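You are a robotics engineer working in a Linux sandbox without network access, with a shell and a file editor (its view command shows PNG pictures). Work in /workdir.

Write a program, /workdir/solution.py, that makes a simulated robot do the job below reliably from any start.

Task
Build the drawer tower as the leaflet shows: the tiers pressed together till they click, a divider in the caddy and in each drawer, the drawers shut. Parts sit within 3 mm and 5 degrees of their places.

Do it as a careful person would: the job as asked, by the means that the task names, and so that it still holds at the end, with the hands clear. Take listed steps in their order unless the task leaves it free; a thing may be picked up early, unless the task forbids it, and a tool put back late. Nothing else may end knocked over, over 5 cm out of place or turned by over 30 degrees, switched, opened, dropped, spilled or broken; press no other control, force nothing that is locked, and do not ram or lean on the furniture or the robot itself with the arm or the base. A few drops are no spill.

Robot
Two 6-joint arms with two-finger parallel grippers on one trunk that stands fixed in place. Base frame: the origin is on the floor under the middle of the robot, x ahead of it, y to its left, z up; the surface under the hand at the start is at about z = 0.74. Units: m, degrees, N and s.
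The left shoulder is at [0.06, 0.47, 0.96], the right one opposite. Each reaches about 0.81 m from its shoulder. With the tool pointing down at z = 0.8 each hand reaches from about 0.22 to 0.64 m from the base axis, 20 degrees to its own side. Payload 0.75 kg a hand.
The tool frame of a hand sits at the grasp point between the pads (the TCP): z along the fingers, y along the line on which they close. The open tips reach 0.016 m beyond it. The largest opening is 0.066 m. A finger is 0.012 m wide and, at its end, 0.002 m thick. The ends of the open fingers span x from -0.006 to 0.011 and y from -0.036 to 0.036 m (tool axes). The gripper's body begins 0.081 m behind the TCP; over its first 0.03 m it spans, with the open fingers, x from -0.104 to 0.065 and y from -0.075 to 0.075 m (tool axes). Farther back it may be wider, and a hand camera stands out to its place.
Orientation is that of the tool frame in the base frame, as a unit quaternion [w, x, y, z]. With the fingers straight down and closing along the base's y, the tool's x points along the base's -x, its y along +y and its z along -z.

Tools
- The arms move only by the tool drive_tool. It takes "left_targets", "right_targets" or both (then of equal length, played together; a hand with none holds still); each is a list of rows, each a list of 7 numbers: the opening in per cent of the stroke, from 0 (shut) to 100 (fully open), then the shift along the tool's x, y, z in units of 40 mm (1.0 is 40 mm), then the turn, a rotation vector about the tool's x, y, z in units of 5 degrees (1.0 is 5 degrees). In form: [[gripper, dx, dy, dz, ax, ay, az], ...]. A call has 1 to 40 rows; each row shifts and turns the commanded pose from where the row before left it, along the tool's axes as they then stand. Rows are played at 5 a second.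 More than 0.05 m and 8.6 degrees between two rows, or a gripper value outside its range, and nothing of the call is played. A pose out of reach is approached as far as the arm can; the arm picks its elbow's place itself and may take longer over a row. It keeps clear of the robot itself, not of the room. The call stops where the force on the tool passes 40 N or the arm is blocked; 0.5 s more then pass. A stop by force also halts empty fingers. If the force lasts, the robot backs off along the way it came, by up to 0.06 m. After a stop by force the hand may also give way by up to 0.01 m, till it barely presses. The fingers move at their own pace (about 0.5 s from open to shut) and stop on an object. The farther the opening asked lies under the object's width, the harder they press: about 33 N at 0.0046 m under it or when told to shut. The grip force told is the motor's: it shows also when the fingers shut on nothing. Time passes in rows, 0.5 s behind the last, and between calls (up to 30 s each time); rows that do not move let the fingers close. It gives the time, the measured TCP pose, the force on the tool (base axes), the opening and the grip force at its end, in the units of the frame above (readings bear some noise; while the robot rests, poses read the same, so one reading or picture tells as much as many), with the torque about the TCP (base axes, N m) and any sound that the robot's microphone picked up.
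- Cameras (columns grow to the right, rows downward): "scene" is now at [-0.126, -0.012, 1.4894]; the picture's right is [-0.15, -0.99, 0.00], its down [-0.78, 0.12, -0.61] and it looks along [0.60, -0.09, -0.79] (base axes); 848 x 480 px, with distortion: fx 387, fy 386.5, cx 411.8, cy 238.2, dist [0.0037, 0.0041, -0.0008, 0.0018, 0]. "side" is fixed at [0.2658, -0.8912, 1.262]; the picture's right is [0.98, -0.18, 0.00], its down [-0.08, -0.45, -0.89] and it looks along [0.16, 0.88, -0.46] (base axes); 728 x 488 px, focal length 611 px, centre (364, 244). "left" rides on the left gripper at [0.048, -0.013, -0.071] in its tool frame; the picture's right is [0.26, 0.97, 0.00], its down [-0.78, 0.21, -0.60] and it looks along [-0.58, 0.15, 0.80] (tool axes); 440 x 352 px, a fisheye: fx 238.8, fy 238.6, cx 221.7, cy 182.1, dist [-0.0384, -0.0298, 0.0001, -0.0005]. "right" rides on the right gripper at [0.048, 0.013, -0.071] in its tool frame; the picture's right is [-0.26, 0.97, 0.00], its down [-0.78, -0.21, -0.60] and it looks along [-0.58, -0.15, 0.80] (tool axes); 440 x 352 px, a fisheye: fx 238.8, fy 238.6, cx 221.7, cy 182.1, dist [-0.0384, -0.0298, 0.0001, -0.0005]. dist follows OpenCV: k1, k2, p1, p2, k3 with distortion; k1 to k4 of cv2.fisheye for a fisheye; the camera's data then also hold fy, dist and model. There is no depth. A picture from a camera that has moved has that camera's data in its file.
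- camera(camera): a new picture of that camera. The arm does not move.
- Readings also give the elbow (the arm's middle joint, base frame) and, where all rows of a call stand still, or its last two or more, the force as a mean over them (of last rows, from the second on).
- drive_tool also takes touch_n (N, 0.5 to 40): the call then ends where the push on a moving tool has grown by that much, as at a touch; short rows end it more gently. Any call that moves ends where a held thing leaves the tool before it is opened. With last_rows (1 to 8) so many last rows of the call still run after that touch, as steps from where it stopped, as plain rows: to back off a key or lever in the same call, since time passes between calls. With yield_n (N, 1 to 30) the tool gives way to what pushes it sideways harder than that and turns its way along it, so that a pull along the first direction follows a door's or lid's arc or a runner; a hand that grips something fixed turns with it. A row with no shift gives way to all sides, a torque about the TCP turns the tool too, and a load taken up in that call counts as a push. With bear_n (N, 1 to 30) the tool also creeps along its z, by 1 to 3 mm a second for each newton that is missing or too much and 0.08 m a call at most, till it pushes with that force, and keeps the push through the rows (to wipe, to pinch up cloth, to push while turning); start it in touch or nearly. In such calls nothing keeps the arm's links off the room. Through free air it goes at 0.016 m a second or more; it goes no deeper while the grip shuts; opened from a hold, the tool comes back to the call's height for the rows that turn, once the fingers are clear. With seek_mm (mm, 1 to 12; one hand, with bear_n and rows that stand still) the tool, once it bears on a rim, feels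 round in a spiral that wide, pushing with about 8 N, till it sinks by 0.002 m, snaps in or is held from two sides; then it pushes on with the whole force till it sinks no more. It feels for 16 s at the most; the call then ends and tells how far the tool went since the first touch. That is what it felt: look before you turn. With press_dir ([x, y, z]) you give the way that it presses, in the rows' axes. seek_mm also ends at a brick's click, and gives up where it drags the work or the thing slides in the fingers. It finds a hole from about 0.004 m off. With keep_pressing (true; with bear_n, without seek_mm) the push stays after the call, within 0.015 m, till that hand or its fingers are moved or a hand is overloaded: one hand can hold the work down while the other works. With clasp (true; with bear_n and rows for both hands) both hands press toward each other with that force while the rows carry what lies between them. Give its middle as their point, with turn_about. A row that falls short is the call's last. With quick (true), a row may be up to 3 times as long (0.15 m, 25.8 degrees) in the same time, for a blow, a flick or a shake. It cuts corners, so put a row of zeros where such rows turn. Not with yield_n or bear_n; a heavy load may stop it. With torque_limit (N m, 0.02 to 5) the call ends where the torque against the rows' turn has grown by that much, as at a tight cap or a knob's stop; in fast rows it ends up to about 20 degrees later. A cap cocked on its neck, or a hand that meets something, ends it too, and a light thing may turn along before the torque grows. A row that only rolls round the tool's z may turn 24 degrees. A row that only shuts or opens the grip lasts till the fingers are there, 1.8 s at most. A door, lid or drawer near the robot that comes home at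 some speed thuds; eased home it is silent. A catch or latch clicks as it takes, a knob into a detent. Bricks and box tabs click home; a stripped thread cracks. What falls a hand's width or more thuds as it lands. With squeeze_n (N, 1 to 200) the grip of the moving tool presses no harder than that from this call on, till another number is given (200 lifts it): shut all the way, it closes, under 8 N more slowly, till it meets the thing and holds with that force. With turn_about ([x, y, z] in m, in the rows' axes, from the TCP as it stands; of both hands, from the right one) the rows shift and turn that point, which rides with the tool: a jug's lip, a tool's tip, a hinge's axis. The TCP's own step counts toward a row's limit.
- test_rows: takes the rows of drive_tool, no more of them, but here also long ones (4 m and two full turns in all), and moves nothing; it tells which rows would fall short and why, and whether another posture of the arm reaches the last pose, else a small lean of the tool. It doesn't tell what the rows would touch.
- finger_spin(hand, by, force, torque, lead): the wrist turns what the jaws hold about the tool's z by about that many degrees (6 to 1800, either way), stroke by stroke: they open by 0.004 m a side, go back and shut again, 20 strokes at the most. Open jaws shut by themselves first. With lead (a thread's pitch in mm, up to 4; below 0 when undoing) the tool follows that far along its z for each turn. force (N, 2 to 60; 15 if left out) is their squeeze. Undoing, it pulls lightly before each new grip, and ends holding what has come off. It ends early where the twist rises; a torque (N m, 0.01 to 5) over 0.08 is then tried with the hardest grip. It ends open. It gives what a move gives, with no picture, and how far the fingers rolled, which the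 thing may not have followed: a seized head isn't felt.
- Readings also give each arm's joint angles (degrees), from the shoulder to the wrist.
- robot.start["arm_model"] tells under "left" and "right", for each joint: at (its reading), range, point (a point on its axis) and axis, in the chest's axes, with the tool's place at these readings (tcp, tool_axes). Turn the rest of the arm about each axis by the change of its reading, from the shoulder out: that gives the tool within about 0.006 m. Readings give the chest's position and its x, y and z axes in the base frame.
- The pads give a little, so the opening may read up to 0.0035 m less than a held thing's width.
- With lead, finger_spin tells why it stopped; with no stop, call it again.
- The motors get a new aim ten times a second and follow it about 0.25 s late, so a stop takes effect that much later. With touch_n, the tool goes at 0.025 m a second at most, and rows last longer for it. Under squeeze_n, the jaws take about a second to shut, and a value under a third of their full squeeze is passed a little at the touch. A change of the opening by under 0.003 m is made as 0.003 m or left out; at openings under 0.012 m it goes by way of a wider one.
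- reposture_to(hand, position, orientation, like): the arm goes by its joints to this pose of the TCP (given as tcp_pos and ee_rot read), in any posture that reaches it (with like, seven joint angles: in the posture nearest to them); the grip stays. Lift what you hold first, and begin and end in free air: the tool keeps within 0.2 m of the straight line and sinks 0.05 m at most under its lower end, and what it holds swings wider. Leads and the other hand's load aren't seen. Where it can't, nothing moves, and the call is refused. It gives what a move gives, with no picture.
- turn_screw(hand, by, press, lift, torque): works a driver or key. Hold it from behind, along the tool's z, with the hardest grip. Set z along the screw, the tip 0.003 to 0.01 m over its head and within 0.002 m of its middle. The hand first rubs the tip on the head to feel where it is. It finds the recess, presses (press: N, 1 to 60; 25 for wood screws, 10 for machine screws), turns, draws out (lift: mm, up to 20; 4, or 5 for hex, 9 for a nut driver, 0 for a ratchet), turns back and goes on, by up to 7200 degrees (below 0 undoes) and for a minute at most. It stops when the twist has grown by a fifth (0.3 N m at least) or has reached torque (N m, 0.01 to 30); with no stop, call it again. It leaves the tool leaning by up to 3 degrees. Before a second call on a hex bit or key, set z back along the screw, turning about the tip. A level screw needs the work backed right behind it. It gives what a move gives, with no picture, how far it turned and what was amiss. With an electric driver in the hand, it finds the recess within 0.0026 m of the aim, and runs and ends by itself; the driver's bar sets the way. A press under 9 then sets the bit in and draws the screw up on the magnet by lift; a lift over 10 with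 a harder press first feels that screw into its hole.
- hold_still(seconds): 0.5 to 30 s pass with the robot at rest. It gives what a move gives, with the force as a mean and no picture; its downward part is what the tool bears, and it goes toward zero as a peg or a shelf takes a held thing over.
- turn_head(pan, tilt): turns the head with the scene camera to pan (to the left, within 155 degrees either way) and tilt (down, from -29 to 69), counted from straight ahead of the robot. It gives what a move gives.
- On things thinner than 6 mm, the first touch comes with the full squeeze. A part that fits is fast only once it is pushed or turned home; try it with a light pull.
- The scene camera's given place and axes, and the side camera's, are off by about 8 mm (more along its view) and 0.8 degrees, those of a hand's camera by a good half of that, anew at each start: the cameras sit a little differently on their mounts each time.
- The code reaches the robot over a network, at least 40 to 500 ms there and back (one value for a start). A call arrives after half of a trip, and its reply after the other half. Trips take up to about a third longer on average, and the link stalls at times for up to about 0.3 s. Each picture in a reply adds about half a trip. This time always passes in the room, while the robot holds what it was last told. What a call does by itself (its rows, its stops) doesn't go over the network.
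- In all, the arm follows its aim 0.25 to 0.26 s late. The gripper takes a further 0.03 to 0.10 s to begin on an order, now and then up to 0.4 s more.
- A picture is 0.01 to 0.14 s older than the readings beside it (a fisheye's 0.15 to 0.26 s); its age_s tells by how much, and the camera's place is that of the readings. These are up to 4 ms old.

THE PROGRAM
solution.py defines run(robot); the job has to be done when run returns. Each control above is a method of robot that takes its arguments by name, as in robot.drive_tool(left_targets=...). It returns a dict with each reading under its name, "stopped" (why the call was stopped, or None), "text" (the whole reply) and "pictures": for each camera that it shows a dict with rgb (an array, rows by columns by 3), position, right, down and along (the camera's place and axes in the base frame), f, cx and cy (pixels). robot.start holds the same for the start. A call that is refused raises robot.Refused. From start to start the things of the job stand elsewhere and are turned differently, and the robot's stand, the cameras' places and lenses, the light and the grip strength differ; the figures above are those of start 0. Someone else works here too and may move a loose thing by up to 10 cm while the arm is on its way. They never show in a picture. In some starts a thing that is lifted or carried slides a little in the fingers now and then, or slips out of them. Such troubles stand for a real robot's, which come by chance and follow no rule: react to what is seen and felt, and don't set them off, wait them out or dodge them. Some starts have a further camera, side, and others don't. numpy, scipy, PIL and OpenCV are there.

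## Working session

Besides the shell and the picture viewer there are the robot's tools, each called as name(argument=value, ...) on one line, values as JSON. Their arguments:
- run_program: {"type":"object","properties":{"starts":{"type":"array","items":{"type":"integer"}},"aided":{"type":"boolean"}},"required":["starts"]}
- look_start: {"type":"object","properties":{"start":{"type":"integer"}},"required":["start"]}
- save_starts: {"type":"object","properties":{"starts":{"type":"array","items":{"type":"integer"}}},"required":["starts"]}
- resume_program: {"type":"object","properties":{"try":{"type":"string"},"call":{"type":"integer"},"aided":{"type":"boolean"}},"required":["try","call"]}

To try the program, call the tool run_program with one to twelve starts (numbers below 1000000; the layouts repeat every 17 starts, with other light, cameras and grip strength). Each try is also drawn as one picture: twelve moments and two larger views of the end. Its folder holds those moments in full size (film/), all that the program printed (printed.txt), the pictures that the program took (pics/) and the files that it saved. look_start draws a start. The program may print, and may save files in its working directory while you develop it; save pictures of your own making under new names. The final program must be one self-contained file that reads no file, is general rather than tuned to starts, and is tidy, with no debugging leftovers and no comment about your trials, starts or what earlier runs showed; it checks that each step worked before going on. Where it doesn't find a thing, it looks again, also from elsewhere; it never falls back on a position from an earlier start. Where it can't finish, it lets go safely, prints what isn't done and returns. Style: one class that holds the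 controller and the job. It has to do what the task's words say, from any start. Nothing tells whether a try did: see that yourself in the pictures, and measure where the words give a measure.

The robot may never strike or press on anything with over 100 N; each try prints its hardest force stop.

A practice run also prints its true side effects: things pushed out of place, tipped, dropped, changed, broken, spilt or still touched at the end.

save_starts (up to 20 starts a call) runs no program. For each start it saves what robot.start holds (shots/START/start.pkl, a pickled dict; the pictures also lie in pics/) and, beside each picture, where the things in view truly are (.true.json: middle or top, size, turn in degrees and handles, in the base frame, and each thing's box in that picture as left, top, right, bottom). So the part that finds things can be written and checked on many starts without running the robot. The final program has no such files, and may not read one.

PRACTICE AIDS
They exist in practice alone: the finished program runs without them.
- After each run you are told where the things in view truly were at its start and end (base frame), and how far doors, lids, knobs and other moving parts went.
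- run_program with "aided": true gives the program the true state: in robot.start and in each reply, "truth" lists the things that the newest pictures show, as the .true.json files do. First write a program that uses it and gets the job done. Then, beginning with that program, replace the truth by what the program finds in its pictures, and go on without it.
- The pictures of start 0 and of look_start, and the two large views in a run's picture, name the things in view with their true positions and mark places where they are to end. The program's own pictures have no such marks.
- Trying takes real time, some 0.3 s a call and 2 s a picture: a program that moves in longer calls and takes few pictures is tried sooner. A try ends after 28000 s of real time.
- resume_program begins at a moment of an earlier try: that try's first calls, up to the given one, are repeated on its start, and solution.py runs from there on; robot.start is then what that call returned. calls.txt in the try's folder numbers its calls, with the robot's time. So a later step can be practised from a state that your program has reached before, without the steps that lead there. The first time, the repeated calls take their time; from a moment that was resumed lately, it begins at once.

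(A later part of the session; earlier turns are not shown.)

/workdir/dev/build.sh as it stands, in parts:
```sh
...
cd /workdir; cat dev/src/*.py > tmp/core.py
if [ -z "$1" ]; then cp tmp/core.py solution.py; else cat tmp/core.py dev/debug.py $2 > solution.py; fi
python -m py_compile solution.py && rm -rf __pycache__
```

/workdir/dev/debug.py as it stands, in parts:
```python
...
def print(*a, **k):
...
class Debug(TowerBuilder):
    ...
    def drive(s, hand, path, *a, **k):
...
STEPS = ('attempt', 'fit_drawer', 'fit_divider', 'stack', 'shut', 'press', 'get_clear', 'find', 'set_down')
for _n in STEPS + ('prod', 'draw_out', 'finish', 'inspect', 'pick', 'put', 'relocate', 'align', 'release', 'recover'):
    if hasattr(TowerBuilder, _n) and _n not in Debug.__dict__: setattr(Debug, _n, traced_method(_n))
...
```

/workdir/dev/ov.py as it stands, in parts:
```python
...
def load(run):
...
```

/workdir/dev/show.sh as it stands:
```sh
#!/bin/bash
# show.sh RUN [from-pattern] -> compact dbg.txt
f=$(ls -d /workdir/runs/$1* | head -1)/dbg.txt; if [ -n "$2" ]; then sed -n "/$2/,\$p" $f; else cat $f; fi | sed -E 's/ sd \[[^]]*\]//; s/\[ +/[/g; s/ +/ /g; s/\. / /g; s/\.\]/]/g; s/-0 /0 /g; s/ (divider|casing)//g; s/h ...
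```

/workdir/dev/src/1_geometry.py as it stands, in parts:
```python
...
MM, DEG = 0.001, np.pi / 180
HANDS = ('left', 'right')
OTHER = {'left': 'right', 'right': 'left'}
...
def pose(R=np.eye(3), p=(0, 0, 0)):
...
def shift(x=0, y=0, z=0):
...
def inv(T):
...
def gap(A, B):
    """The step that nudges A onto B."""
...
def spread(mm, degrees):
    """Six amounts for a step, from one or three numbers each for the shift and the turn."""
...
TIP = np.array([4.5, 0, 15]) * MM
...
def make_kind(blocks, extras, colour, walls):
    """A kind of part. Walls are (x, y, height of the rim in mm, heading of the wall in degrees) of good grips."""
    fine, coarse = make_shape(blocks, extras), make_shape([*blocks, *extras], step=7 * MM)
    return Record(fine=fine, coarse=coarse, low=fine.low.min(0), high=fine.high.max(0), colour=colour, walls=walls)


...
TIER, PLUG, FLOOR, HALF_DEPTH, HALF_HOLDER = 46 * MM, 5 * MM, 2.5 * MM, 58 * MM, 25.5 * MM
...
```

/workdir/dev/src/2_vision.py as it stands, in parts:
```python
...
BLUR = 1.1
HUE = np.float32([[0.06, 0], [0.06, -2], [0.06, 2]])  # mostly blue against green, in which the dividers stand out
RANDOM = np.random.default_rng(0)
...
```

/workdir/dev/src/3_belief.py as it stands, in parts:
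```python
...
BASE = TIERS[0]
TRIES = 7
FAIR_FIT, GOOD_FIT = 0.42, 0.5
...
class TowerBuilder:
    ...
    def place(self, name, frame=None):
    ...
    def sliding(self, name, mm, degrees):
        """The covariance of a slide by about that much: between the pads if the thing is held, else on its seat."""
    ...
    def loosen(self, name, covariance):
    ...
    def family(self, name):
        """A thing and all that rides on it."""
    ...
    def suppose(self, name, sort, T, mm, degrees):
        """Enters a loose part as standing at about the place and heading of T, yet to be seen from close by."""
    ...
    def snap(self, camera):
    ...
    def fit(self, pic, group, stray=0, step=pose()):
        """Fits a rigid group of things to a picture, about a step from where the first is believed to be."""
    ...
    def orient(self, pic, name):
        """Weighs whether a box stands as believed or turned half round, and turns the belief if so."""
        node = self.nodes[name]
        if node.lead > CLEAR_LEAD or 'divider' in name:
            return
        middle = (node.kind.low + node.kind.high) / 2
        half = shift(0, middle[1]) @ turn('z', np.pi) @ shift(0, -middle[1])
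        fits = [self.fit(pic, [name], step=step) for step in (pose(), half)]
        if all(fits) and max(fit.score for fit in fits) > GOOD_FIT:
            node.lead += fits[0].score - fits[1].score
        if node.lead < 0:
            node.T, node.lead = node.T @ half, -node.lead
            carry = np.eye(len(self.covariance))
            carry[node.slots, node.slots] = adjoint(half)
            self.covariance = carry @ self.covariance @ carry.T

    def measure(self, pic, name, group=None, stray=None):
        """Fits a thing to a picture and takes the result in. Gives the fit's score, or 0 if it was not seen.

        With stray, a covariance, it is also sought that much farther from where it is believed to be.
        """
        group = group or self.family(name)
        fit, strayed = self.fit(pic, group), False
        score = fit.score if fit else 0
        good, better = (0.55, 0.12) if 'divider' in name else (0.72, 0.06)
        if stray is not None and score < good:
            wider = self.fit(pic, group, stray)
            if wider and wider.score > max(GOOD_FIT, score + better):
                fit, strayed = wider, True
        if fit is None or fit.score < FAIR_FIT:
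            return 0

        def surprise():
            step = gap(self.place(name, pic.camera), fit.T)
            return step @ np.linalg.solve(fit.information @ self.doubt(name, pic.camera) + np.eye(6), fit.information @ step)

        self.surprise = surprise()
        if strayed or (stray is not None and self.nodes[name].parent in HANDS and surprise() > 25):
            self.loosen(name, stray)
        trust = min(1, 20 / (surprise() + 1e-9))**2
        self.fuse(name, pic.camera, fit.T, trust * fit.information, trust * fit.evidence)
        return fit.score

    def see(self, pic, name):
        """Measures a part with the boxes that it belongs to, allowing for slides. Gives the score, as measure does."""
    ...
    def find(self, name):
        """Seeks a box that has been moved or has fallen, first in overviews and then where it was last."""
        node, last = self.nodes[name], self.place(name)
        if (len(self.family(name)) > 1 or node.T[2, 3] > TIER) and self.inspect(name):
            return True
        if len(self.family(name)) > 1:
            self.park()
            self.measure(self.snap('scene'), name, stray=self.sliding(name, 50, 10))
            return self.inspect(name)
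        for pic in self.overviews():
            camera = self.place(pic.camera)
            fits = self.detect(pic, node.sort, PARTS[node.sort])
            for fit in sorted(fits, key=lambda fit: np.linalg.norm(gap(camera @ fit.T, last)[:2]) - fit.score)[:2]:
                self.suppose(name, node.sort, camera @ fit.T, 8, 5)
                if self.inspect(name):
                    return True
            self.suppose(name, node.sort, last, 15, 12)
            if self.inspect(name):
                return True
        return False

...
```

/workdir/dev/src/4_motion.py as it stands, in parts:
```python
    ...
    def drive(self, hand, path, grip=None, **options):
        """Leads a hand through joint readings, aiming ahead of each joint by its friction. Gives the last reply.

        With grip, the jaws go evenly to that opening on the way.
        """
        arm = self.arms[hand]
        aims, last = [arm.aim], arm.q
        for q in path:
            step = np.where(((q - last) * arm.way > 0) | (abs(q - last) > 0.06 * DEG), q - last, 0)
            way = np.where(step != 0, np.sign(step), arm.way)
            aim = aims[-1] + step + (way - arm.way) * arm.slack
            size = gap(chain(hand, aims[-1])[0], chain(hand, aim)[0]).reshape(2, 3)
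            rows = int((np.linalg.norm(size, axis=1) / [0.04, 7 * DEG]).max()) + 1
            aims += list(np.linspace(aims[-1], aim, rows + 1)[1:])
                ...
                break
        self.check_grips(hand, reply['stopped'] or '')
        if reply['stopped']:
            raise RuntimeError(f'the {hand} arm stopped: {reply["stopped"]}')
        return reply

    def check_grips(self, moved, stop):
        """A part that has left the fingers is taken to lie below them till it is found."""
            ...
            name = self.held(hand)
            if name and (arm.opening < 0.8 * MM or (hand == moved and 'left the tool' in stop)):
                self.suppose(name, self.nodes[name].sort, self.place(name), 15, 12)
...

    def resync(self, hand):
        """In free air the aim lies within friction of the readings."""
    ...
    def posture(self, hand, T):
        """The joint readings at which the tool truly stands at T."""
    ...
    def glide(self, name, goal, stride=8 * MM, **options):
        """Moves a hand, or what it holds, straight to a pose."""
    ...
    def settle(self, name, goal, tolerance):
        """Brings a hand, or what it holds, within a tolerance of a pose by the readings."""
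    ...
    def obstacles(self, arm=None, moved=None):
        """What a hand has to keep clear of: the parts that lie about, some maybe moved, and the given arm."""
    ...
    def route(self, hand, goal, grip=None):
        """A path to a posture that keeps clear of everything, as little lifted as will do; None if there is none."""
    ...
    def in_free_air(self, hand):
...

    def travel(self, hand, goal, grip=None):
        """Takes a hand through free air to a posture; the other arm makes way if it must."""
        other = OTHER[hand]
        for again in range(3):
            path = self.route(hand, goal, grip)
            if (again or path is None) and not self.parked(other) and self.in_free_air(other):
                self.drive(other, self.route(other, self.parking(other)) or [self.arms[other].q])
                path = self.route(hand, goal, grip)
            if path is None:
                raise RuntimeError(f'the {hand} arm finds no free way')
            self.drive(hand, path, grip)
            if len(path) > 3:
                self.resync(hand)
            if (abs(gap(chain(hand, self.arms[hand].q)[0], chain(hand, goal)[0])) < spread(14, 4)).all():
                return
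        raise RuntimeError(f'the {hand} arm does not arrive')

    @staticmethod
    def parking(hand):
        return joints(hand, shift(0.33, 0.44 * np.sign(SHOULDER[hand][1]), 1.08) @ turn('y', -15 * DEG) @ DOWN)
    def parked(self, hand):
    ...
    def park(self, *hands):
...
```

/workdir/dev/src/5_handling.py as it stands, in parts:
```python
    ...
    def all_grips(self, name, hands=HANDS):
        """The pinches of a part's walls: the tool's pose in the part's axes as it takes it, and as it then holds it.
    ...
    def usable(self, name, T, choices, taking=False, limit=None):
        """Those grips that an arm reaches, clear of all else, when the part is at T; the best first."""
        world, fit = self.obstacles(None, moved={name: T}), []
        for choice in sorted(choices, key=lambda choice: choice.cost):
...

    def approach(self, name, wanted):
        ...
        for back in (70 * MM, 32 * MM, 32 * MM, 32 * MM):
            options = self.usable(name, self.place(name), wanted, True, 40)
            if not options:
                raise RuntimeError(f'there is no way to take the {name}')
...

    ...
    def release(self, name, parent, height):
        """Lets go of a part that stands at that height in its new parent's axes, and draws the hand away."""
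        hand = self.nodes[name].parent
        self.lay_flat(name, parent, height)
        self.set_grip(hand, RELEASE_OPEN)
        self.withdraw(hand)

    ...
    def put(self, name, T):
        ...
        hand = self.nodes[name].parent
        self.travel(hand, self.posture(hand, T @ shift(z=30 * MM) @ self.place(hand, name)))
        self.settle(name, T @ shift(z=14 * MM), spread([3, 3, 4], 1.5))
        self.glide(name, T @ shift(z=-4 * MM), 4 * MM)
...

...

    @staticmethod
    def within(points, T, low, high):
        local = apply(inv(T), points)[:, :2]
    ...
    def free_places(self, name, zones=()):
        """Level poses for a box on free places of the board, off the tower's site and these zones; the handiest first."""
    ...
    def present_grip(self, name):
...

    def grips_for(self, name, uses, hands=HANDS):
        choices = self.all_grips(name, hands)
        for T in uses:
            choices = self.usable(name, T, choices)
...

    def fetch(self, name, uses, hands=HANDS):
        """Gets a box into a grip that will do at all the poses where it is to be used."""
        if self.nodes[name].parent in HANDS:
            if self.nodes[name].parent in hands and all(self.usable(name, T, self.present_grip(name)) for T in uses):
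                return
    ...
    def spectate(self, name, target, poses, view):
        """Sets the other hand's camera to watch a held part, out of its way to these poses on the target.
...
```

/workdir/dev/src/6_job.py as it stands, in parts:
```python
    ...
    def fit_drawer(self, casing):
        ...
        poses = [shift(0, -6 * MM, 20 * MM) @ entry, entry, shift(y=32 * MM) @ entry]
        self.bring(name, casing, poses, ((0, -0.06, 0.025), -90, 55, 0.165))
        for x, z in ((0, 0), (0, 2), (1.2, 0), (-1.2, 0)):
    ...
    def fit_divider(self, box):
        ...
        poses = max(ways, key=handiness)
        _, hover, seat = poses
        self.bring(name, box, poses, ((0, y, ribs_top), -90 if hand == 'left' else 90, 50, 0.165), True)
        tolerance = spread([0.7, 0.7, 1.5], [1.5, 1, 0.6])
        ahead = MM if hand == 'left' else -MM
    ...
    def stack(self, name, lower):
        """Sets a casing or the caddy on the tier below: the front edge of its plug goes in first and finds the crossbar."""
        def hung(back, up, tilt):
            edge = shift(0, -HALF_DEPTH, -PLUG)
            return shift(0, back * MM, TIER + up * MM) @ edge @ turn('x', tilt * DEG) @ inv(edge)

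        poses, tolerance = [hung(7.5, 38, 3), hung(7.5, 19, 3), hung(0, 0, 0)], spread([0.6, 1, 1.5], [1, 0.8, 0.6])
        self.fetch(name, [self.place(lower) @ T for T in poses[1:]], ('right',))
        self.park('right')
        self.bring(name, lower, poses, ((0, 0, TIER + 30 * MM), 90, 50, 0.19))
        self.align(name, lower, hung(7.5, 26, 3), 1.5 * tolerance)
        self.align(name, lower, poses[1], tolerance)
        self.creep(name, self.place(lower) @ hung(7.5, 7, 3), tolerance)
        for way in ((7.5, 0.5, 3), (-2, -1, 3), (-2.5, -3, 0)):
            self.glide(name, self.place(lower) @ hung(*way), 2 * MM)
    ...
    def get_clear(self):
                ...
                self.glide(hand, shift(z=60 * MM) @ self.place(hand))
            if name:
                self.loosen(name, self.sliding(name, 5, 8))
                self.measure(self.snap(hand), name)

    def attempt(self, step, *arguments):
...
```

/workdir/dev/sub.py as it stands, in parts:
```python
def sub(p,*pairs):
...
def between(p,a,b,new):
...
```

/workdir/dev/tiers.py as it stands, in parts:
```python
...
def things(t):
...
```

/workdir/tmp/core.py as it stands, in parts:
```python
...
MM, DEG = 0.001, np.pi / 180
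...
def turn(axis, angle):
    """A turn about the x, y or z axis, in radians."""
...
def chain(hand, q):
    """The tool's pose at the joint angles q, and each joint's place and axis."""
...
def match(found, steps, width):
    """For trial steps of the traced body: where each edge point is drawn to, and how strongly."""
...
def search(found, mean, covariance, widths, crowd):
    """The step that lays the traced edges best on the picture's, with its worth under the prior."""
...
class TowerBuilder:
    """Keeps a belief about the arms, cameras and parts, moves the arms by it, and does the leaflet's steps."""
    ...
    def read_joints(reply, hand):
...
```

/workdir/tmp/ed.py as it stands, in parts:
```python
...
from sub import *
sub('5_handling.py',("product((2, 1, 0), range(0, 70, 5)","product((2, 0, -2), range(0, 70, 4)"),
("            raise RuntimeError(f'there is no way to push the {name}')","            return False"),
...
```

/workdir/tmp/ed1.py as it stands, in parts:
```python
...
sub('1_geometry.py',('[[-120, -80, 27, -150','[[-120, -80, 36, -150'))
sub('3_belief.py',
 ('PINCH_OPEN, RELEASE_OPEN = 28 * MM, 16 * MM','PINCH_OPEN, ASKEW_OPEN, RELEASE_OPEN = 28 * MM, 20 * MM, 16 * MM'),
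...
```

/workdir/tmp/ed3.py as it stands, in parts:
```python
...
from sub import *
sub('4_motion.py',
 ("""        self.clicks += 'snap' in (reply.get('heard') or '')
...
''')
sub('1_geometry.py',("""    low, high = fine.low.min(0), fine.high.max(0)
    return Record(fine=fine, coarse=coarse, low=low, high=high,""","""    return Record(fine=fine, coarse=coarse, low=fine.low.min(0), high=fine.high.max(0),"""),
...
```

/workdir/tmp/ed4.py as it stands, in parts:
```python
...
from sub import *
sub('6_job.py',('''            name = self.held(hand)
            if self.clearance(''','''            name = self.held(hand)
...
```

View /workdir/tmp/ov.png

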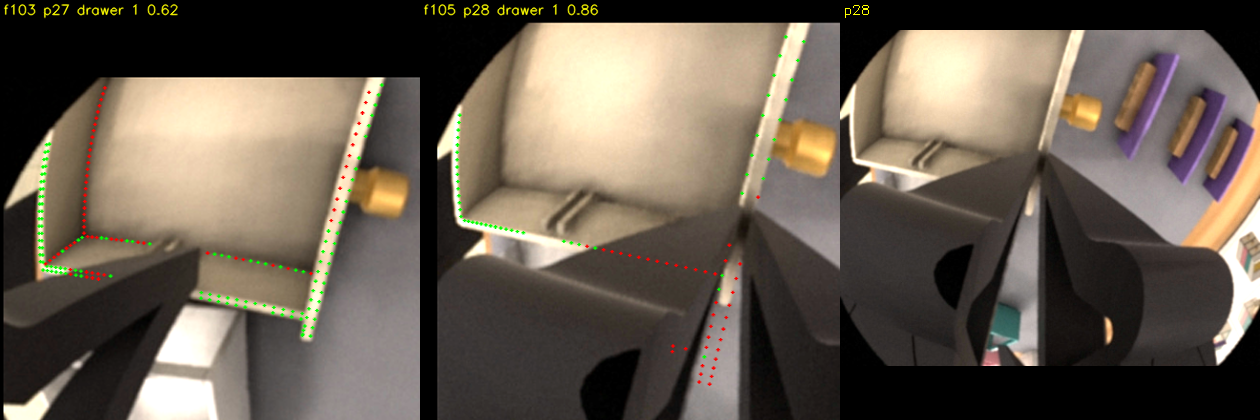

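```bash
cd /workdir; for r in 40 41 43 44 45; do echo "=== $r"; W=150 dev/show.sh 033_start$r | grep -v scene | grep -B4 'on the rim' | grep -v release; done; cat dev/tiers.py
```

```text
=== 40
 c622 p159 f393 left caddy: ok 0.82/118 s0 [-0.1 0.4 0.2 0.1 0 0 ] T [9.2 0.9 2.4] -0.4 3.2/3
> c622 rel [-0.2 7.8 67.8 3.2 0 0.1] off [-0.1 0.3 1.8]
 c631 p160 f394 left caddy: ok 0.82/109 s4 [-3 3.7 2.5 2.9 0 0.2] T [9.8 1 1.7] -0.3 2.8/2
Trouble: the caddy sits on the rim of the teal.
=== 41
 c355 p91 f225 left teal: ok 0.66/113 0.67/112 s3 [0.3 0 0.2 -0.1 -0.4 -0.2] T [-1.7 5 2 ] 0.3 2.6/3
> c355 rel [0.2 7.9 68 2.6 0 -0.1] off [0.1 -3.1 3 ]
 c365 p92 f227 left teal: ok 0.67/104 0.68/103 s6 [-2.7 0.2 4.7 -0.3 2.6 -0.1] T [-2.7 5 2.1] 0.2 2.3/3
Trouble: the teal sits on the rim of the pink.
--
 c532 p131 f300 left caddy: ok 0.83/91 s1 [0.1 0.4 0 0.1 -0.1 0.1] T [-0.4 0.6 -2.7] 0.5 2.8/2
> c532 rel [-0.3 7.7 67.3 3 0.4 -0.1] off [0.8 1.3 -1.8]
 c541 p132 f301 left caddy: ok 0.83/96 s5 [-3.8 5 -0.4 0.7 3.2 0.5] T [-1.5 0.5 -2.4] 0.1 3.0/3
Trouble: the caddy sits on the rim of the teal.
=== 43
 c337 p84 f231 left teal: ok 0.66/131 0.66/131 s1 [0 -0.2 -0.2 0 0 0 ] T [1.8 0.4 1.2] 1.1 2.6/2
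> c337 rel [0.5 7.1 68.3 2.8 -0.5 0 ] off [-0.7 2.3 1.3]
 c350 p85 f233 left teal: ok 0.74/113 s5 [-4.2 1.6 2.3 3 -0.2 -1.4] T [1.2 1.1 0.9] 0.7 2.8/2
Trouble: the teal sits on the rim of the pink.
--
 c378 p93 f248 left teal: ok 0.68/114 0.68/113 s4 [0.3 -0.5 0.7 0.1 -0.2 -0.1] T [0 3.4 3 ] 0.7 2.8/3
> c378 rel [0.9 6.5 68.9 3.2 0 0.1] off [1.2 -2.2 2.8]
 c387 p94 f250 left teal: ok 0.70/105 0.71/105 s4 [-3.4 0.6 2.3 0.9 2.4 -1.5] T [-0.6 1.6 -0.2] 1.1 2.5/3
Trouble: the teal sits on the rim of the pink.
=== 44
 c539 p130 f332 left caddy: ok 0.79/99 s1 [0.3 -0.3 0 0 -0.1 -0.2] T [-4 2.4 1.9] 0.7 3.0/3
> c539 rel [0.7 7.3 69.4 3.1 -0.5 -0.5] off [0.2 -0.1 2.3]
 c548 p131 f333 left caddy: ok 0.84/96 s5 [-4.6 2.8 2.9 0 3.2 0 ] T [-4 2.7 0.6] 0.2 3.0/3
Trouble: the caddy sits on the rim of the teal.
=== 45
 c441 p106 f265 left teal: ok 0.64/117 0.64/118 s2 [0.1 0.4 -1 0.2 0 0.1] T [-7.1 -0.6 -2 ] 0.7 3.8/3
> c441 rel [0 7.4 66.8 3.8 -1 0 ] off [3.4 3.2 -0.3]
 c450 p107 f267 left teal: ok 0.68/137 0.69/137 s36 [-5.3 -6.3 6.4 -5.7 7.2 -1.4] T [-5 4.7 -0.4] -0.1 9.0/9
Trouble: the teal sits on the rim of the pink.
"""tiers.py RUN... -> true pose of each upper tier on its lower, at each picture where it's close"""
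import pickle,glob,sys,numpy as np
np.set_printoptions(precision=1,suppress=True)
def things(t):
    if not t: return []
    t=t['things'] if isinstance(t,dict) and 'things' in t else t
    if isinstance(t,dict): t=[x for v in t.values() for x in (v['things'] if isinstance(v,dict) else v)]
    return t
if __name__=='__main__':
  for run in sys.argv[1:]:
    f=sorted(glob.glob(f'/workdir/runs/{run}*/log.pkl'),key=len)
    if not f: continue
    L=pickle.load(open(f[0],'rb')); last={}
    for i,(d,t) in enumerate(L['pics']):
        th={x['name'].split()[0] if 'caddy' not in x['name'] else 'caddy':x for x in things(t) if 'casing' in x['name'] or 'caddy' in x['name']}
        for lo,up in (('white','pink'),('pink','teal'),('teal','caddy')):
            if lo in th and up in th:
                a=np.radians(th[lo]['yaw']); d=(np.array(th[up]['centre'])-th[lo]['centre'])*1e3
                r=np.array([d[0]*np.cos(a)+d[1]*np.sin(a),-d[0]*np.sin(a)+d[1]*np.cos(a),d[2]])
                s=f"{r} yaw {th[up]['yaw']-th[lo]['yaw']:.0f} tilt {th[up]['tilt']} foot {th[up]['foot_top_z']} at {th[lo]['centre'][:2]}"
                if np.hypot(*r[:2])<20 and r[2]<(66 if up=='caddy' else 58) and (up not in last or abs(r-last[up]).max()>1.2): print(run,'p',i,up,s); last[up]=r
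```

```bash
cd /workdir; cat > dev/sweep.py <<'E'
"""sweep.py RUN..: tier stacking: belief error before, tool drift (tier axes) in each call, outcome"""
import sys,re,pickle,numpy as np
sys.path.insert(0,'/workdir/dev');sys.path.insert(0,'/workdir/tmp')
from tiers import things
from core import *
np.set_printoptions(precision=1,suppress=True,linewidth=250)
for run in sys.argv[1:]:
    L=pickle.load(open(f'runs/{run}/log.pkl','rb'));M={c:r for c,n,k,r in L['moves']};lines=open(f'runs/{run}/dbg.txt').read().split('\n')
    for i,l in enumerate(lines):
        m=re.match(r"- c(\d+) release \['(\w+ casing|caddy)', '(\w+) casing",l)
        if not m:continue
        rel=next(x for x in lines[i::-1] if x.startswith('> c'));c0=int(rel.split()[1][1:]);v=[np.array(x.split(),float) for x in re.findall(r'\[([^\]]*)\]',rel)]
        p=int(re.search(r' p(\d+) ',next(x for x in lines[i:] if ' p' in x and x.startswith('  c'))).group(1))
        cs=[c for c in M if c<c0][-1:]+[c for c in M if c0<c<=int(m.group(1))]
        T=[chain('right',TowerBuilder.read_joints(M[c],'right'))[0] for c in cs]
        out='';yaw=180
        for d,t in L['pics'][p:p+4]:
            th={x['name'].split()[0] if 'caddy' not in x['name'] else 'caddy':x for x in things(t) if 'casing' in x['name'] or 'caddy' in x['name']};lo,up=m.group(3),m.group(2).split()[0]
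            if lo in th and up in th:
                yaw=th[lo]['yaw'];out=f"{(np.array(th[up]['centre'])-th[lo]['centre'])@turn('z',yaw*DEG)[:3,:3]*1e3} y{th[up]['yaw']-yaw:.0f} t{th[up]['tilt']}";break
        R=turn('z',yaw*DEG)[:3,:3];D=np.array([(x-T[0])[:3,3]@R*1e3 for x in T[1:]])+v[0][:3]
        print(run[9:],m.group(2)[:4],'RIM' if 'rim' in ' '.join(lines[i:i+4]) else '   ','off',v[1] if len(v)>1 else '','x',D[-5:,0],'y',D[-4:,1],'z',D[-4:,2]-46,out)
E
python dev/sweep.py $(cd runs; ls -d 033*) | sed -E 's/ +/ /g; s/\[ /[/g'
```

```text
35 pink off [0.2 0.4 0.1] x [1.3 -0.4 -0.9 -1.6 -2.1] y [7.4 6.8 1.4 -1.1] z [8.1 5. 2. -2.4] [0. 0. 48.] y0 t0
35 teal off [-0.6 2.3 1.2] x [0.8 0.5 0.1 -3. -2.1] y [8.3 6.4 -0.3 -0.3] z [8.2 3.4 1.7 -1.2] [0. 0. 47.] y0 t0
35 cadd off [-0.3 -0.3 1.1] x [0.5 0.5 0.1 -1.8 -1.3] y [7.7 7.7 -0.5 0.3] z [10.1 3.7 3.2 -1.4] [-0. -1. 55.] y0 t0
36 pink off [-0.5 1.8 0.8] x [-1. -1.4 0.4 -0.4 -0.8] y [7.9 9.2 2.9 -0.6] z [8.3 1.4 -1.1 -4.4] [-1. -0. 48.] y0 t0
38 pink off [-0.2 1.4 -0.4] x [-0.4 -1.1 0.2 -1.7 -1.1] y [6.5 8.1 0.6 -0.9] z [11. 3.4 2. -1.7] [0. 0. 48.] y0 t0
38 teal off [-0.1 1.6 0.5] x [0.6 0.5 -1. -2.3 -3.6] y [8.5 7.9 0.9 -2.4] z [8.3 4. 1.8 -1.3] [0. 0. 47.] y0 t0
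39 pink off [-0.8 -0.7 0.2] x [-0.5 -0.4 -0.4 0.3 -1.9] y [7.2 9. -0.4 -0.4] z [9.4 4.2 2. -2.6] [0. 0. 48.] y0 t0
39 teal off [-0.4 -1.2 0.4] x [0.3 -0.3 -0. -1.1 -2.3] y [7.1 8.3 -0.1 0.7] z [10.5 2.7 2.1 -3.2] [0. -1. 47.] y0 t0
39 cadd off [-0.5 -0.4 1.6] x [-0.5 0.8 -0.7 -2.3 -3.3] y [8.5 6.8 -1.1 0.3] z [10.5 5.8 3.5 0.5] [0. 0. 55.] y0 t0
40 pink off [-0.1 1.3 -0.1] x [0.5 1.2 1.1 -2. -1.7] y [8.5 8.6 1. -1. ] z [6.7 3.5 1.4 -3.6] [-0. -1. 48.] y0 t0
40 teal off [-0.1 1.3 1. ] x [1.3 0.1 1.7 -0.6 -0.6] y [5.6 6.7 0.6 -0.2] z [9. 5.5 2.3 0.3] [-1. 0. 47.] y0 t0
40 cadd RIM off [-0.1 0.3 1.8] x [0.4 0.4 -0.4 -3.1 -3.2] y [7.7 6.4 2.1 1.2] z [9.3 9.1 9.3 8.2] [0. 1. 56.] y1 t2
40 cadd off [0.7 0.3 1.3] x [0.4 -0.1 1.2 -0.7 -0.4] y [6.6 8.7 0.5 1.9] z [11.2 3. 1.3 -2.7] [0. 0. 55.] y0 t0
41 pink off [0. 1.2 0.9] x [0.2 -0.5 -0.2 -2.8 -1.9] y [5.8 7.2 1.2 -1. ] z [12. 4.8 4.7 0. ] [0. 0. 48.] y0 t0
41 teal RIM off [0.1 -3.1 3. ] x [0.9 0.6 -1.6 -3.5 -2.6] y [8. 7.2 1.1 -1.5] z [8.8 6.3 5.5 3.2] [-3. 0.5 48. ] y0 t3
41 teal off [2.2 4.1 -1.4] x [1.4 1.5 1.7 -0.9 -0.7] y [8.6 8.7 2.4 1. ] z [9.3 2.3 -0.6 -3.5] [0. 0. 47.] y0 t0
41 cadd RIM off [0.8 1.3 -1.8] x [0.3 0.6 -0.4 -4.5 -3.4] y [7.4 6.7 0.7 2.5] z [9.8 4.5 3.5 0.7] [-4.1 -0.4 56. ] y0 t3
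41 cadd off [-0.5 -0.2 0.3] x [-0.1 0.5 -0.6 -1. -1.4] y [7.3 5.9 0.5 0.4] z [10.2 3.3 2.6 -1.2] [0. 0. 55.] y0 t0
43 pink off [0.4 0.1 0. ] x [2.1 0.8 -0.3 -1.7 -1.6] y [7.5 7. -0.3 -0.8] z [10.4 4.3 2.8 -1.5] [0. -1. 48.] y0 t0
43 teal RIM off [-0.7 2.3 1.3] x [0.6 -1.3 -0.5 -3.2 -3. ] y [6.9 7.7 0.4 1.1] z [12.4 4.8 4.8 4. ] [-0.1 2. 48. ] y0 t2
43 teal RIM off [1.2 -2.2 2.8] x [0.1 0.3 1.3 -2.1 -2.2] y [7.7 6.5 0.6 -3.1] z [8.3 5.2 4.5 3.4] [-2. 0.9 49. ] y-2 t3
43 teal off [-0.3 -1.5 0.5] x [0.1 0.1 -0.7 -0. -0.1] y [8. 6.6 -0.1 0.9] z [8.6 5.1 1.5 -3.9] [0. 0. 47.] y0 t0
43 cadd off [2.1 0.6 -0.9] x [0.2 0.5 0.7 -1.1 -0.8] y [6.6 7.1 -1. 1. ] z [10.2 2.3 1.4 -2.9] [0. 0. 55.] y0 t0
44 pink off [-0.8 1.4 -0.3] x [0.9 0.5 -1. -1.5 -1.8] y [7.8 8.3 0.9 -0. ] z [9.9 2.7 2.3 -2.2] [0. -1. 48.] y0 t0
44 teal off [0.6 2. 0.6] x [0.2 0.3 -0.3 -1.8 -2.1] y [8. 6.4 -0.5 -0.2] z [9.7 4.8 1.6 -0. ] [0. 0. 47.] y0 t0
44 cadd RIM off [0.2 -0.1 2.3] x [0.6 -0.2 -1.5 -3.4 -2.7] y [6.9 7.7 0.7 1.8] z [11. 6.6 3.3 2.7] [-3. 0. 56.] y1 t3
44 cadd off [0.3 0.1 1. ] x [-0.4 -0.1 -0.1 -1.1 -1.8] y [7.5 7.2 0.2 1.1] z [9.6 2.3 1.6 -2.2] [0. 0. 55.] y0 t0
45 pink off [0.9 2.6 -0.6] x [-0.6 0.3 -0.8 -2.6 -3. ] y [7.4 8.2 1.5 -0.1] z [8.6 2.9 0.4 -2. ] [-0. 1. 48.] y0 t0
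45 teal off [0. 1.7 -3.4] x [1.5 -0.1 -0.9 0.1 -0.1] y [7.3 8.2 1. -1.2] z [10.4 2.9 2.9 -4.5] [-0.1 -6. 48. ] y0 t3
45 teal RIM off [3.4 3.2 -0.3] x [-0.2 0.5 1.5 -0.5 -2.7] y [6.8 7.5 1.1 -1. ] z [6.8 3.6 2.9 2.4] [-3.1 -4.9 51. ] y357 t9
45 teal off [1.2 3. -1.3] x [0.3 0.4 0.2 -2.9 -2.4] y [7.1 8.7 -1.2 -1.5] z [9.3 2.9 2. -3.3] [0. 0. 47.] y0 t0
46 pink off [-0.4 2.1 -0.4] x [-0.1 1.2 1.5 -1.2 -0.3] y [7.7 7.4 1.6 -0.7] z [7.5 2.5 1.3 -2.6] [0. 0. 48.] y0 t0
46 teal off [0.5 1.2 0.8] x [0.9 0.5 -1.3 -1.5 -1.9] y [7.8 6.8 1.2 -0.5] z [7.8 5.8 1.6 -2.4] [0. 0. 47.] y0 t0
```

```bash
cd /workdir; for r in 39 40 41 46; do echo "=== $r"; W=140 dev/show.sh 033_start$r | grep -v scene | grep -B3 -E 'Trouble.*(not where|not shut|no way)' | head -22; done
```

```text
=== 39
 c84 p27 f87 right white: ok 0.80/160 s3 [1.3 1.6 -0.7 0 -0.1 0.1] T [-0.4 -7.5 -0.5] -0.4 0.1/0
 c88 p28 f88 right white: ok 0.54/8 0.55/8 s0 [-1.9 2 -1.1 0.2 0.1 -0.1] T [-0.5 -7.6 -0.5] -0.4 0.1/0
 c88 p28 f90 right drawer 3: NO 0.00/0 0.00/0 s0 [0 0 0 0 0 0] T [2.3 -7.5 0.3] -0.4 0.5/0
Trouble: the drawer 3 is not where it should be.
--
- c609 prod ['white']
 c621 p151 f352 left white: ok 0.57/327 0.57/327 s6 [-3.8 -2.3 1 0.3 -0.3 -2.7] T [-0.8 -8.4 -1 ] -0.8 0.3/0
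>>> ajar {'drawer 1': np.float64(0.00019359821623776696), 'drawer 2': np.float64(0.003221893239054585), 'drawer 3': np.float64(-4.1994338094
Trouble: the drawer 2 is not shut.
=== 40
- c455 fit_divider ['drawer 1']
- c455 pick ['purple 3']
 c457 p110 f278 left purple 3: ok 0.77/20 s0 [0.2 0.7 -1.4 0.3 -0.1 -0.1] T [9 0.9 0.2] -0.2 0.4/0
Trouble: there is no way to take the purple 3.
--
- c461 fit_divider ['drawer 1']
- c461 pick ['purple 3']
 c463 p113 f282 left purple 3: ok 0.78/21 s0 [-0.1 0.2 -1.1 0.3 0 0 ] T [8.9 0.5 0.3] -0.2 0.6/0
Trouble: there is no way to take the purple 3.
--
 c532 p130 f325 right purple 3: NO 0.06/25 0.08/22 s0 [0 0 0 0 0 0] T [13.4 0.2 5.9] -1.7 4.8/32
 c533 p131 f327 left white: ok 0.77/153 s6 [0.3 -2.8 4.6 -0.2 0 0.2] T [9.5 1.8 1.1] 0.0 0.5/0
 c533 p131 f328 left purple 3: NO 0.19/17 0.26/17 s0 [0 0 0 0 0 0] T [13.1 -1.8 1.3] -1.8 4.7/32
Trouble: the purple 3 is not where it should be.
--
 c643 p164 f400 right caddy: ok 0.82/118 s1 [-0.7 -0.9 0 -0.2 0.2 0 ] T [9 1.2 0.8] -0.3 2.7/2
 c652 p165 f401 left white: ok 0.71/184 0.70/184 s3 [-1.5 0.7 -0.9 0.2 0 -0.3] T [8.7 1.2 1.1] -0.5 0.1/0
 c655 p166 f403 left caddy: NO 0.00/0 0.00/0 s0 [0 0 0 0 0 0] T [8.6 1.5 0.6] -0.1 3.8/4
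Trouble: the caddy is not where it should be.
=== 41
- c215 pick ['teal']
 c217 p55 f148 right teal: ok 0.78/114 s2 [-0.5 -1.4 0.9 -0.3 0.1 -0.4] T [0 1.9 -0.5] 1.1 0.1/0
 c219 p56 f149 right teal: NO 0.17/158 0.30/194 s0 [0 0 0 0 0 0] T [14 89.9 -0.5] 2.1 0.1/0
Trouble: the teal is not where it should be.
=== 46
- c408 fit_drawer ['teal']
- c408 pick ['drawer 2']
 c410 p94 f239 left drawer 2: NO 0.34/104 0.40/92 s0 [0 0 0 0 0 0] T [8.3 80.7 0.1] 0.7 0.1/0
Trouble: the drawer 2 is not where it should be.
```

```bash
cd /workdir; python dev/ov.py 033_start39 p27 p28; cp tmp/ov.png tmp/a.png; python dev/ov.py 033_start40 p165 p166;  cp tmp/ov.png tmp/b.png; python dev/ov.py 033_start40 p128 p130; python -c "
import cv2,numpy as np
I=[cv2.imread(f'tmp/{n}.png')[:420,:840] for n in ('a','b','ov')];cv2.imwrite('tmp/ov.png',cv2.resize(np.vstack(I),None,fx=.8,fy=.8))"; W=140 dev/show.sh 033_start40 | grep -B22 -m1 'c532 p130 f325' | grep -v 'white:'; python dev/moves.py 033_start40 526 532
```

```text
 c507 p122 f299 right purple 3: ok 0.61/31 s1 [0.2 -0.7 0 -0.2 -0.2 0 ] T [9.8 0.2 1.2] 0.3 1.7/1
 c508 p123 f301 left purple 3: ok 0.52/22 0.54/22 s0 [0 0 0 -0.1 0.1 0 ] T [9.6 0.8 0.7] 0.3 2.0/1
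> c508 rel [0.4 -3.2 49.7 -2.1 0.6 0.1] off [-0.5 1.1 1.1]
- c508 align ['purple 3', 'drawer 1']
 c513 p124 f305 right purple 3: ok 0.62/29 s1 [0.2 0 0 -0.1 -0.3 0 ] T [9.4 1.4 0.8] 0.2 1.6/1
 c514 p125 f307 left purple 3: ok 0.53/22 0.54/22 s0 [0 0 -0.1 -0.1 0.1 0 ] T [9.3 1.4 0.8] 0.1 1.7/1
> c514 rel [0.7 -1.9 35.7 -1.8 0.2 0 ] off [0.7 0.4 1.1]
 c522 p126 f311 right purple 3: ok 0.14/24 0.56/24 s168 [-5.3 -0.3 4.8 -0.1 17.8 0.5] T [9.2 1.2 1.4] 0.6 17.8/19
 c523 p127 f314 left purple 3: ok 0.44/15 0.00/0 s0 [0.1 -0.1 -0.1 -0.2 0.2 0 ] T [9.2 1.3 1.3] 0.6 18.0/19
> c523 rel [-5.8 3.4 23.8 -0.3 17.9 0.2] off [-0.3 0.5 1.6]
 c525 p128 f318 right purple 3: ok 0.60/29 s0 [-0.1 -0.3 0.2 -0.1 0.4 -0.1] T [9.1 1.7 0.9] 0.5 17.2/18
 c526 p129 f321 left purple 3: ok 0.53/20 0.53/19 s5 [0.3 0.1 -0.2 -0.1 0.3 0 ] T [9.1 0.5 1.2] 0.4 17.7/18
> c526 rel [-2.7 2.4 44.5 -1.3 17.6 0.1] off [-0.3 1.5 1.4]
- c526 align ['purple 3', 'drawer 1']
 c532 p130 f325 right purple 3: NO 0.06/25 0.08/22 s0 [0 0 0 0 0 0] T [13.4 0.2 5.9] -1.7 4.8/32
527 l 3 [375. -10. 943.] [56. 48. 38.  2. 91. 48.] o 1.9 F [-13.  19.  -4.]  
528 l 1 [374.  -6. 923.] [56. 53. 32.  2. 96. 52.] o 1.9 F [ 1. -2.  6.]  
529 l 1 [370.   4. 905.] [ 56.  55.  31.   1. 100.  52.] o 1.9 F [-1.  0. 10.]  
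530 l 1 [368.   9. 905.] [56. 54. 34.  1. 99. 52.] o 1.9 F [ 11. -16.  21.]  
531 l 1 [367.   9. 905.] [56. 53. 34.  1. 99. 52.] o 1.9 F [-6. 11. 21.]  
```

View /workdir/tmp/ov.png

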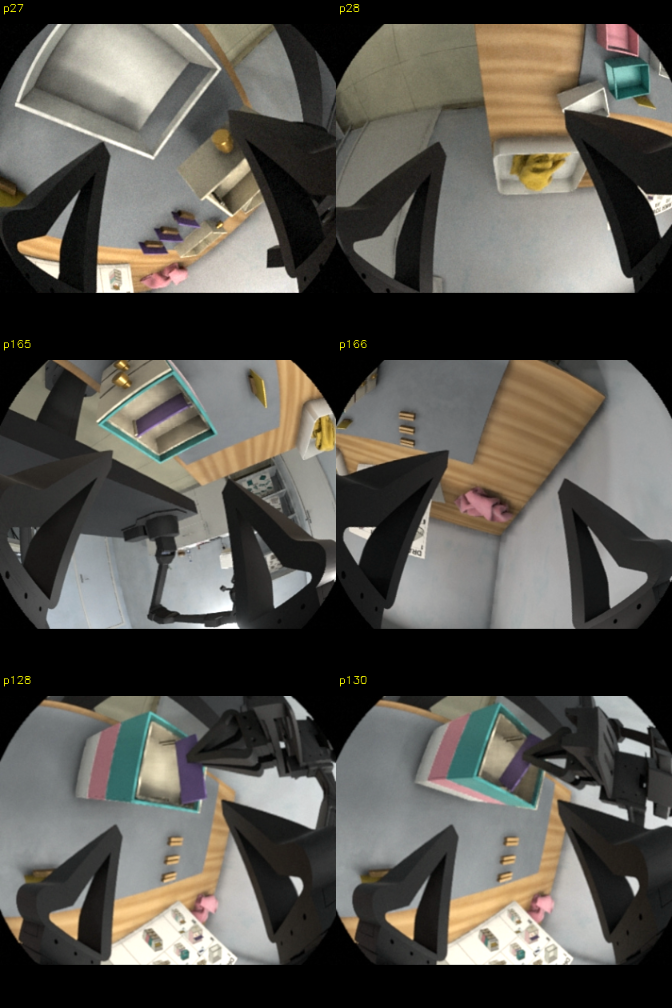

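```bash
cd /workdir; cat > tmp/e.py <<'E'
import sys; sys.path.insert(0,'/workdir/dev')
from sub import *
sub('2_vision.py',("HUE = np.float32([[0.06, 0], [0.06, -2], [0.06, 2]])","HUE = np.float32([[0.12, 0], [0.12, -4], [0.12, 4]])"))
sub('1_geometry.py',("""    return Record(fine=fine, coarse=coarse, low=fine.low.min(0), high=fine.high.max(0), colour=colour, walls=walls)""",
"""    half_turn = shift(y=fine.points[:, 1].min() + fine.points[:, 1].max()) @ turn('z', np.pi)
    return Record(fine=fine, coarse=coarse, low=fine.low.min(0), high=fine.high.max(0), half_turn=half_turn,
                  colour=colour, walls=walls)"""))
sub('3_belief.py',("""        middle = (node.kind.low + node.kind.high) / 2
        half = shift(0, middle[1]) @ turn('z', np.pi) @ shift(0, -middle[1])
""","""        half = node.kind.half_turn
"""),
("""        With stray, a covariance, it is also sought that much farther from where it is believed to be.
        \"\"\"
        group = group or self.family(name)""","""        With stray, a covariance, it is also sought that much farther off, and if it is held, farther down.
        \"\"\"
        group, held = group or self.family(name), self.nodes[name].parent in HANDS"""),
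("(0.55, 0.12) if 'divider'","(0.66, 0.12) if 'divider'"),
("wider = self.fit(pic, group, stray)","wider = self.fit(pic, group, stray, shift(z=-4 * MM * held))"),
("(stray is not None and self.nodes[name].parent in HANDS and surprise() > 25)","(stray is not None and held and surprise() > 25)"),
("""                self.suppose(name, node.sort, camera @ fit.T, 8, 5)
""","""                ways = (camera @ fit.T, camera @ fit.T @ node.kind.half_turn)
                self.suppose(name, node.sort, min(ways, key=lambda T: abs(gap(T, last)[5])), 8, 5)
"""),
("TRIES = 7","TRIES = 8"))
sub('4_motion.py',("""        self.check_grips(hand, reply['stopped'] or '')
        if reply['stopped']:""","""        self.check_grips()
        if reply['stopped'] and 'left the tool' not in reply['stopped']:"""),
("def check_grips(self, moved, stop):","def check_grips(self):"),
("if name and (arm.opening < 0.8 * MM or (hand == moved and 'left the tool' in stop)):","if name and arm.opening < 0.8 * MM:"))
between('4_motion.py',"    def travel(self","    @staticmethod\n    def parking",'''    def travel(self, hand, goal, grip=None):
        """Takes a hand through free air to a posture; the other arm makes way if it must."""
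        other, met = OTHER[hand], False
        for _ in range(4):
            path = self.route(hand, goal, grip)
            if (met or path is None) and not self.parked(other) and self.in_free_air(other):
                for arm in (other, hand, other):
                    self.drive(arm, self.route(arm, self.parking(arm)) or [self.arms[arm].q])
                path = self.route(hand, goal, grip)
            if path is None:
                raise RuntimeError(f'the {hand} arm finds no free way')
            met = 'other arm' in self.drive(hand, path, grip)['text']
            if len(path) > 3:
                self.resync(hand)
            if (abs(gap(chain(hand, self.arms[hand].q)[0], chain(hand, goal)[0])) < spread(14, 4)).all():
                return
        raise RuntimeError(f'the {hand} arm does not arrive')

''')
sub('5_handling.py',("world, fit = self.obstacles(None, moved={name: T}), []","world, fit = self.obstacles(moved={} if self.nodes[name].parent in HANDS else {name: T}), []"),
("""T @ shift(z=30 * MM) @ self.place(hand, name)))
        self.settle(name, T @ shift(z=14 * MM), spread([3, 3, 4], 1.5))""","""T @ shift(z=36 * MM) @ self.place(hand, name)))
        self.settle(name, T @ shift(z=21 * MM), spread([3, 3, 4], 1.5))"""),
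("""        hand = self.nodes[name].parent
        self.spectate(name, target, poses, view)
""","""        hand = self.nodes[name].parent
        self.park(hand)
        self.spectate(name, target, poses, view)
"""),
("""    def grips_for(self, name, uses, hands=HANDS):
        choices = self.all_grips(name, hands)
""","""    def grips_for(self, name, uses, hands=HANDS, choices=None):
        choices = choices or self.all_grips(name, hands)
"""),
("""    def fetch(self""",'''    def swivel(self, name, uses):
        """Turns a divider between the pads, by standing it on the board, if the grip will not do at these poses."""
        hand = self.nodes[name].parent
        hold, pad = self.place(hand, name), pose(p=TIP) @ shift(z=-5 * MM)
        if self.grips_for(name, uses, choices=self.present_grip(name)):
            return
        choices = [Record(hand=hand, hold=hold @ pad @ turn('y', a * DEG) @ inv(pad), cost=(a / 20)**2) for a in range(-45, 46, 5)]
        for choice in self.grips_for(name, uses, choices=choices)[:1]:
            for T in itertools.islice((T for T in self.free_places(name) if self.usable(name, T, [choice])), 1):
                self.travel(hand, self.posture(hand, T @ shift(z=45 * MM) @ choice.hold))
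                for _ in range(2):
                    self.glide(hand, T @ shift(z=-3 * MM) @ choice.hold, 4 * MM)
                self.nodes[name].T = inv(choice.hold)
                self.loosen(name, self.sliding(name, 3, 4))
                self.glide(hand, shift(z=45 * MM) @ self.place(hand))

    def fetch(self'''),
("and all(self.usable(name, T, self.present_grip(name)) for T in uses):","and self.grips_for(name, uses, choices=self.present_grip(name)):"))
sub('6_job.py',("options = self.usable(name, self.place(name), wanted, True, 40)\n        if options and not","options = self.usable(name, shift(8 * MM) @ self.place(name), wanted, True, 40)\n        if options and not"),
("""        _, hover, seat = poses
""","""        _, hover, seat = poses
        self.swivel(name, [self.place(box) @ T for T in poses])
"""),
("""        def hung(back, up, tilt):
            edge = shift(0, -HALF_DEPTH, -PLUG)
            return shift(0, back * MM, TIER + up * MM)""","""        def hung(back, up, tilt, inward=0):
            edge = shift(0, -HALF_DEPTH, -PLUG)
            return shift(inward * MM, back * MM, TIER + up * MM)"""),
("[hung(7.5, 38, 3), hung(7.5, 19, 3), hung(0, 0, 0)]","[hung(7.5, 38, 4), hung(7.5, 19, 4), hung(0, 0, 0)]"),
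("        self.park('right')\n        self.bring","        self.bring"),
("hung(7.5, 26, 3)","hung(7.5, 26, 4)"),("hung(7.5, 7, 3)","hung(7.5, 7, 4)"),
("for way in ((7.5, 0.5, 3), (-2, -1, 3), (-2.5, -3, 0)):","for way in ((7.5, 0, 4), (-2, -1, 4, 2), (-2.5, -3, 0, 2), (-2.5, -3, 0, 1)):  # as it pushes, the arm gives way outward"),
("""            if name:
                self.loosen(name, self.sliding(name, 5, 8))
                self.measure(self.snap(hand), name)""","""            if name:
                self.loosen(name, self.sliding(name, 5, 8))
                if 'divider' in name:
                    self.see(self.snap(hand), name)"""))
sub('debug.py',("'prod', 'draw_out',","'prod', 'swivel_', 'draw_out',"))
E
python tmp/e.py && dev/build.sh dbg
```

```text
(no output)
```

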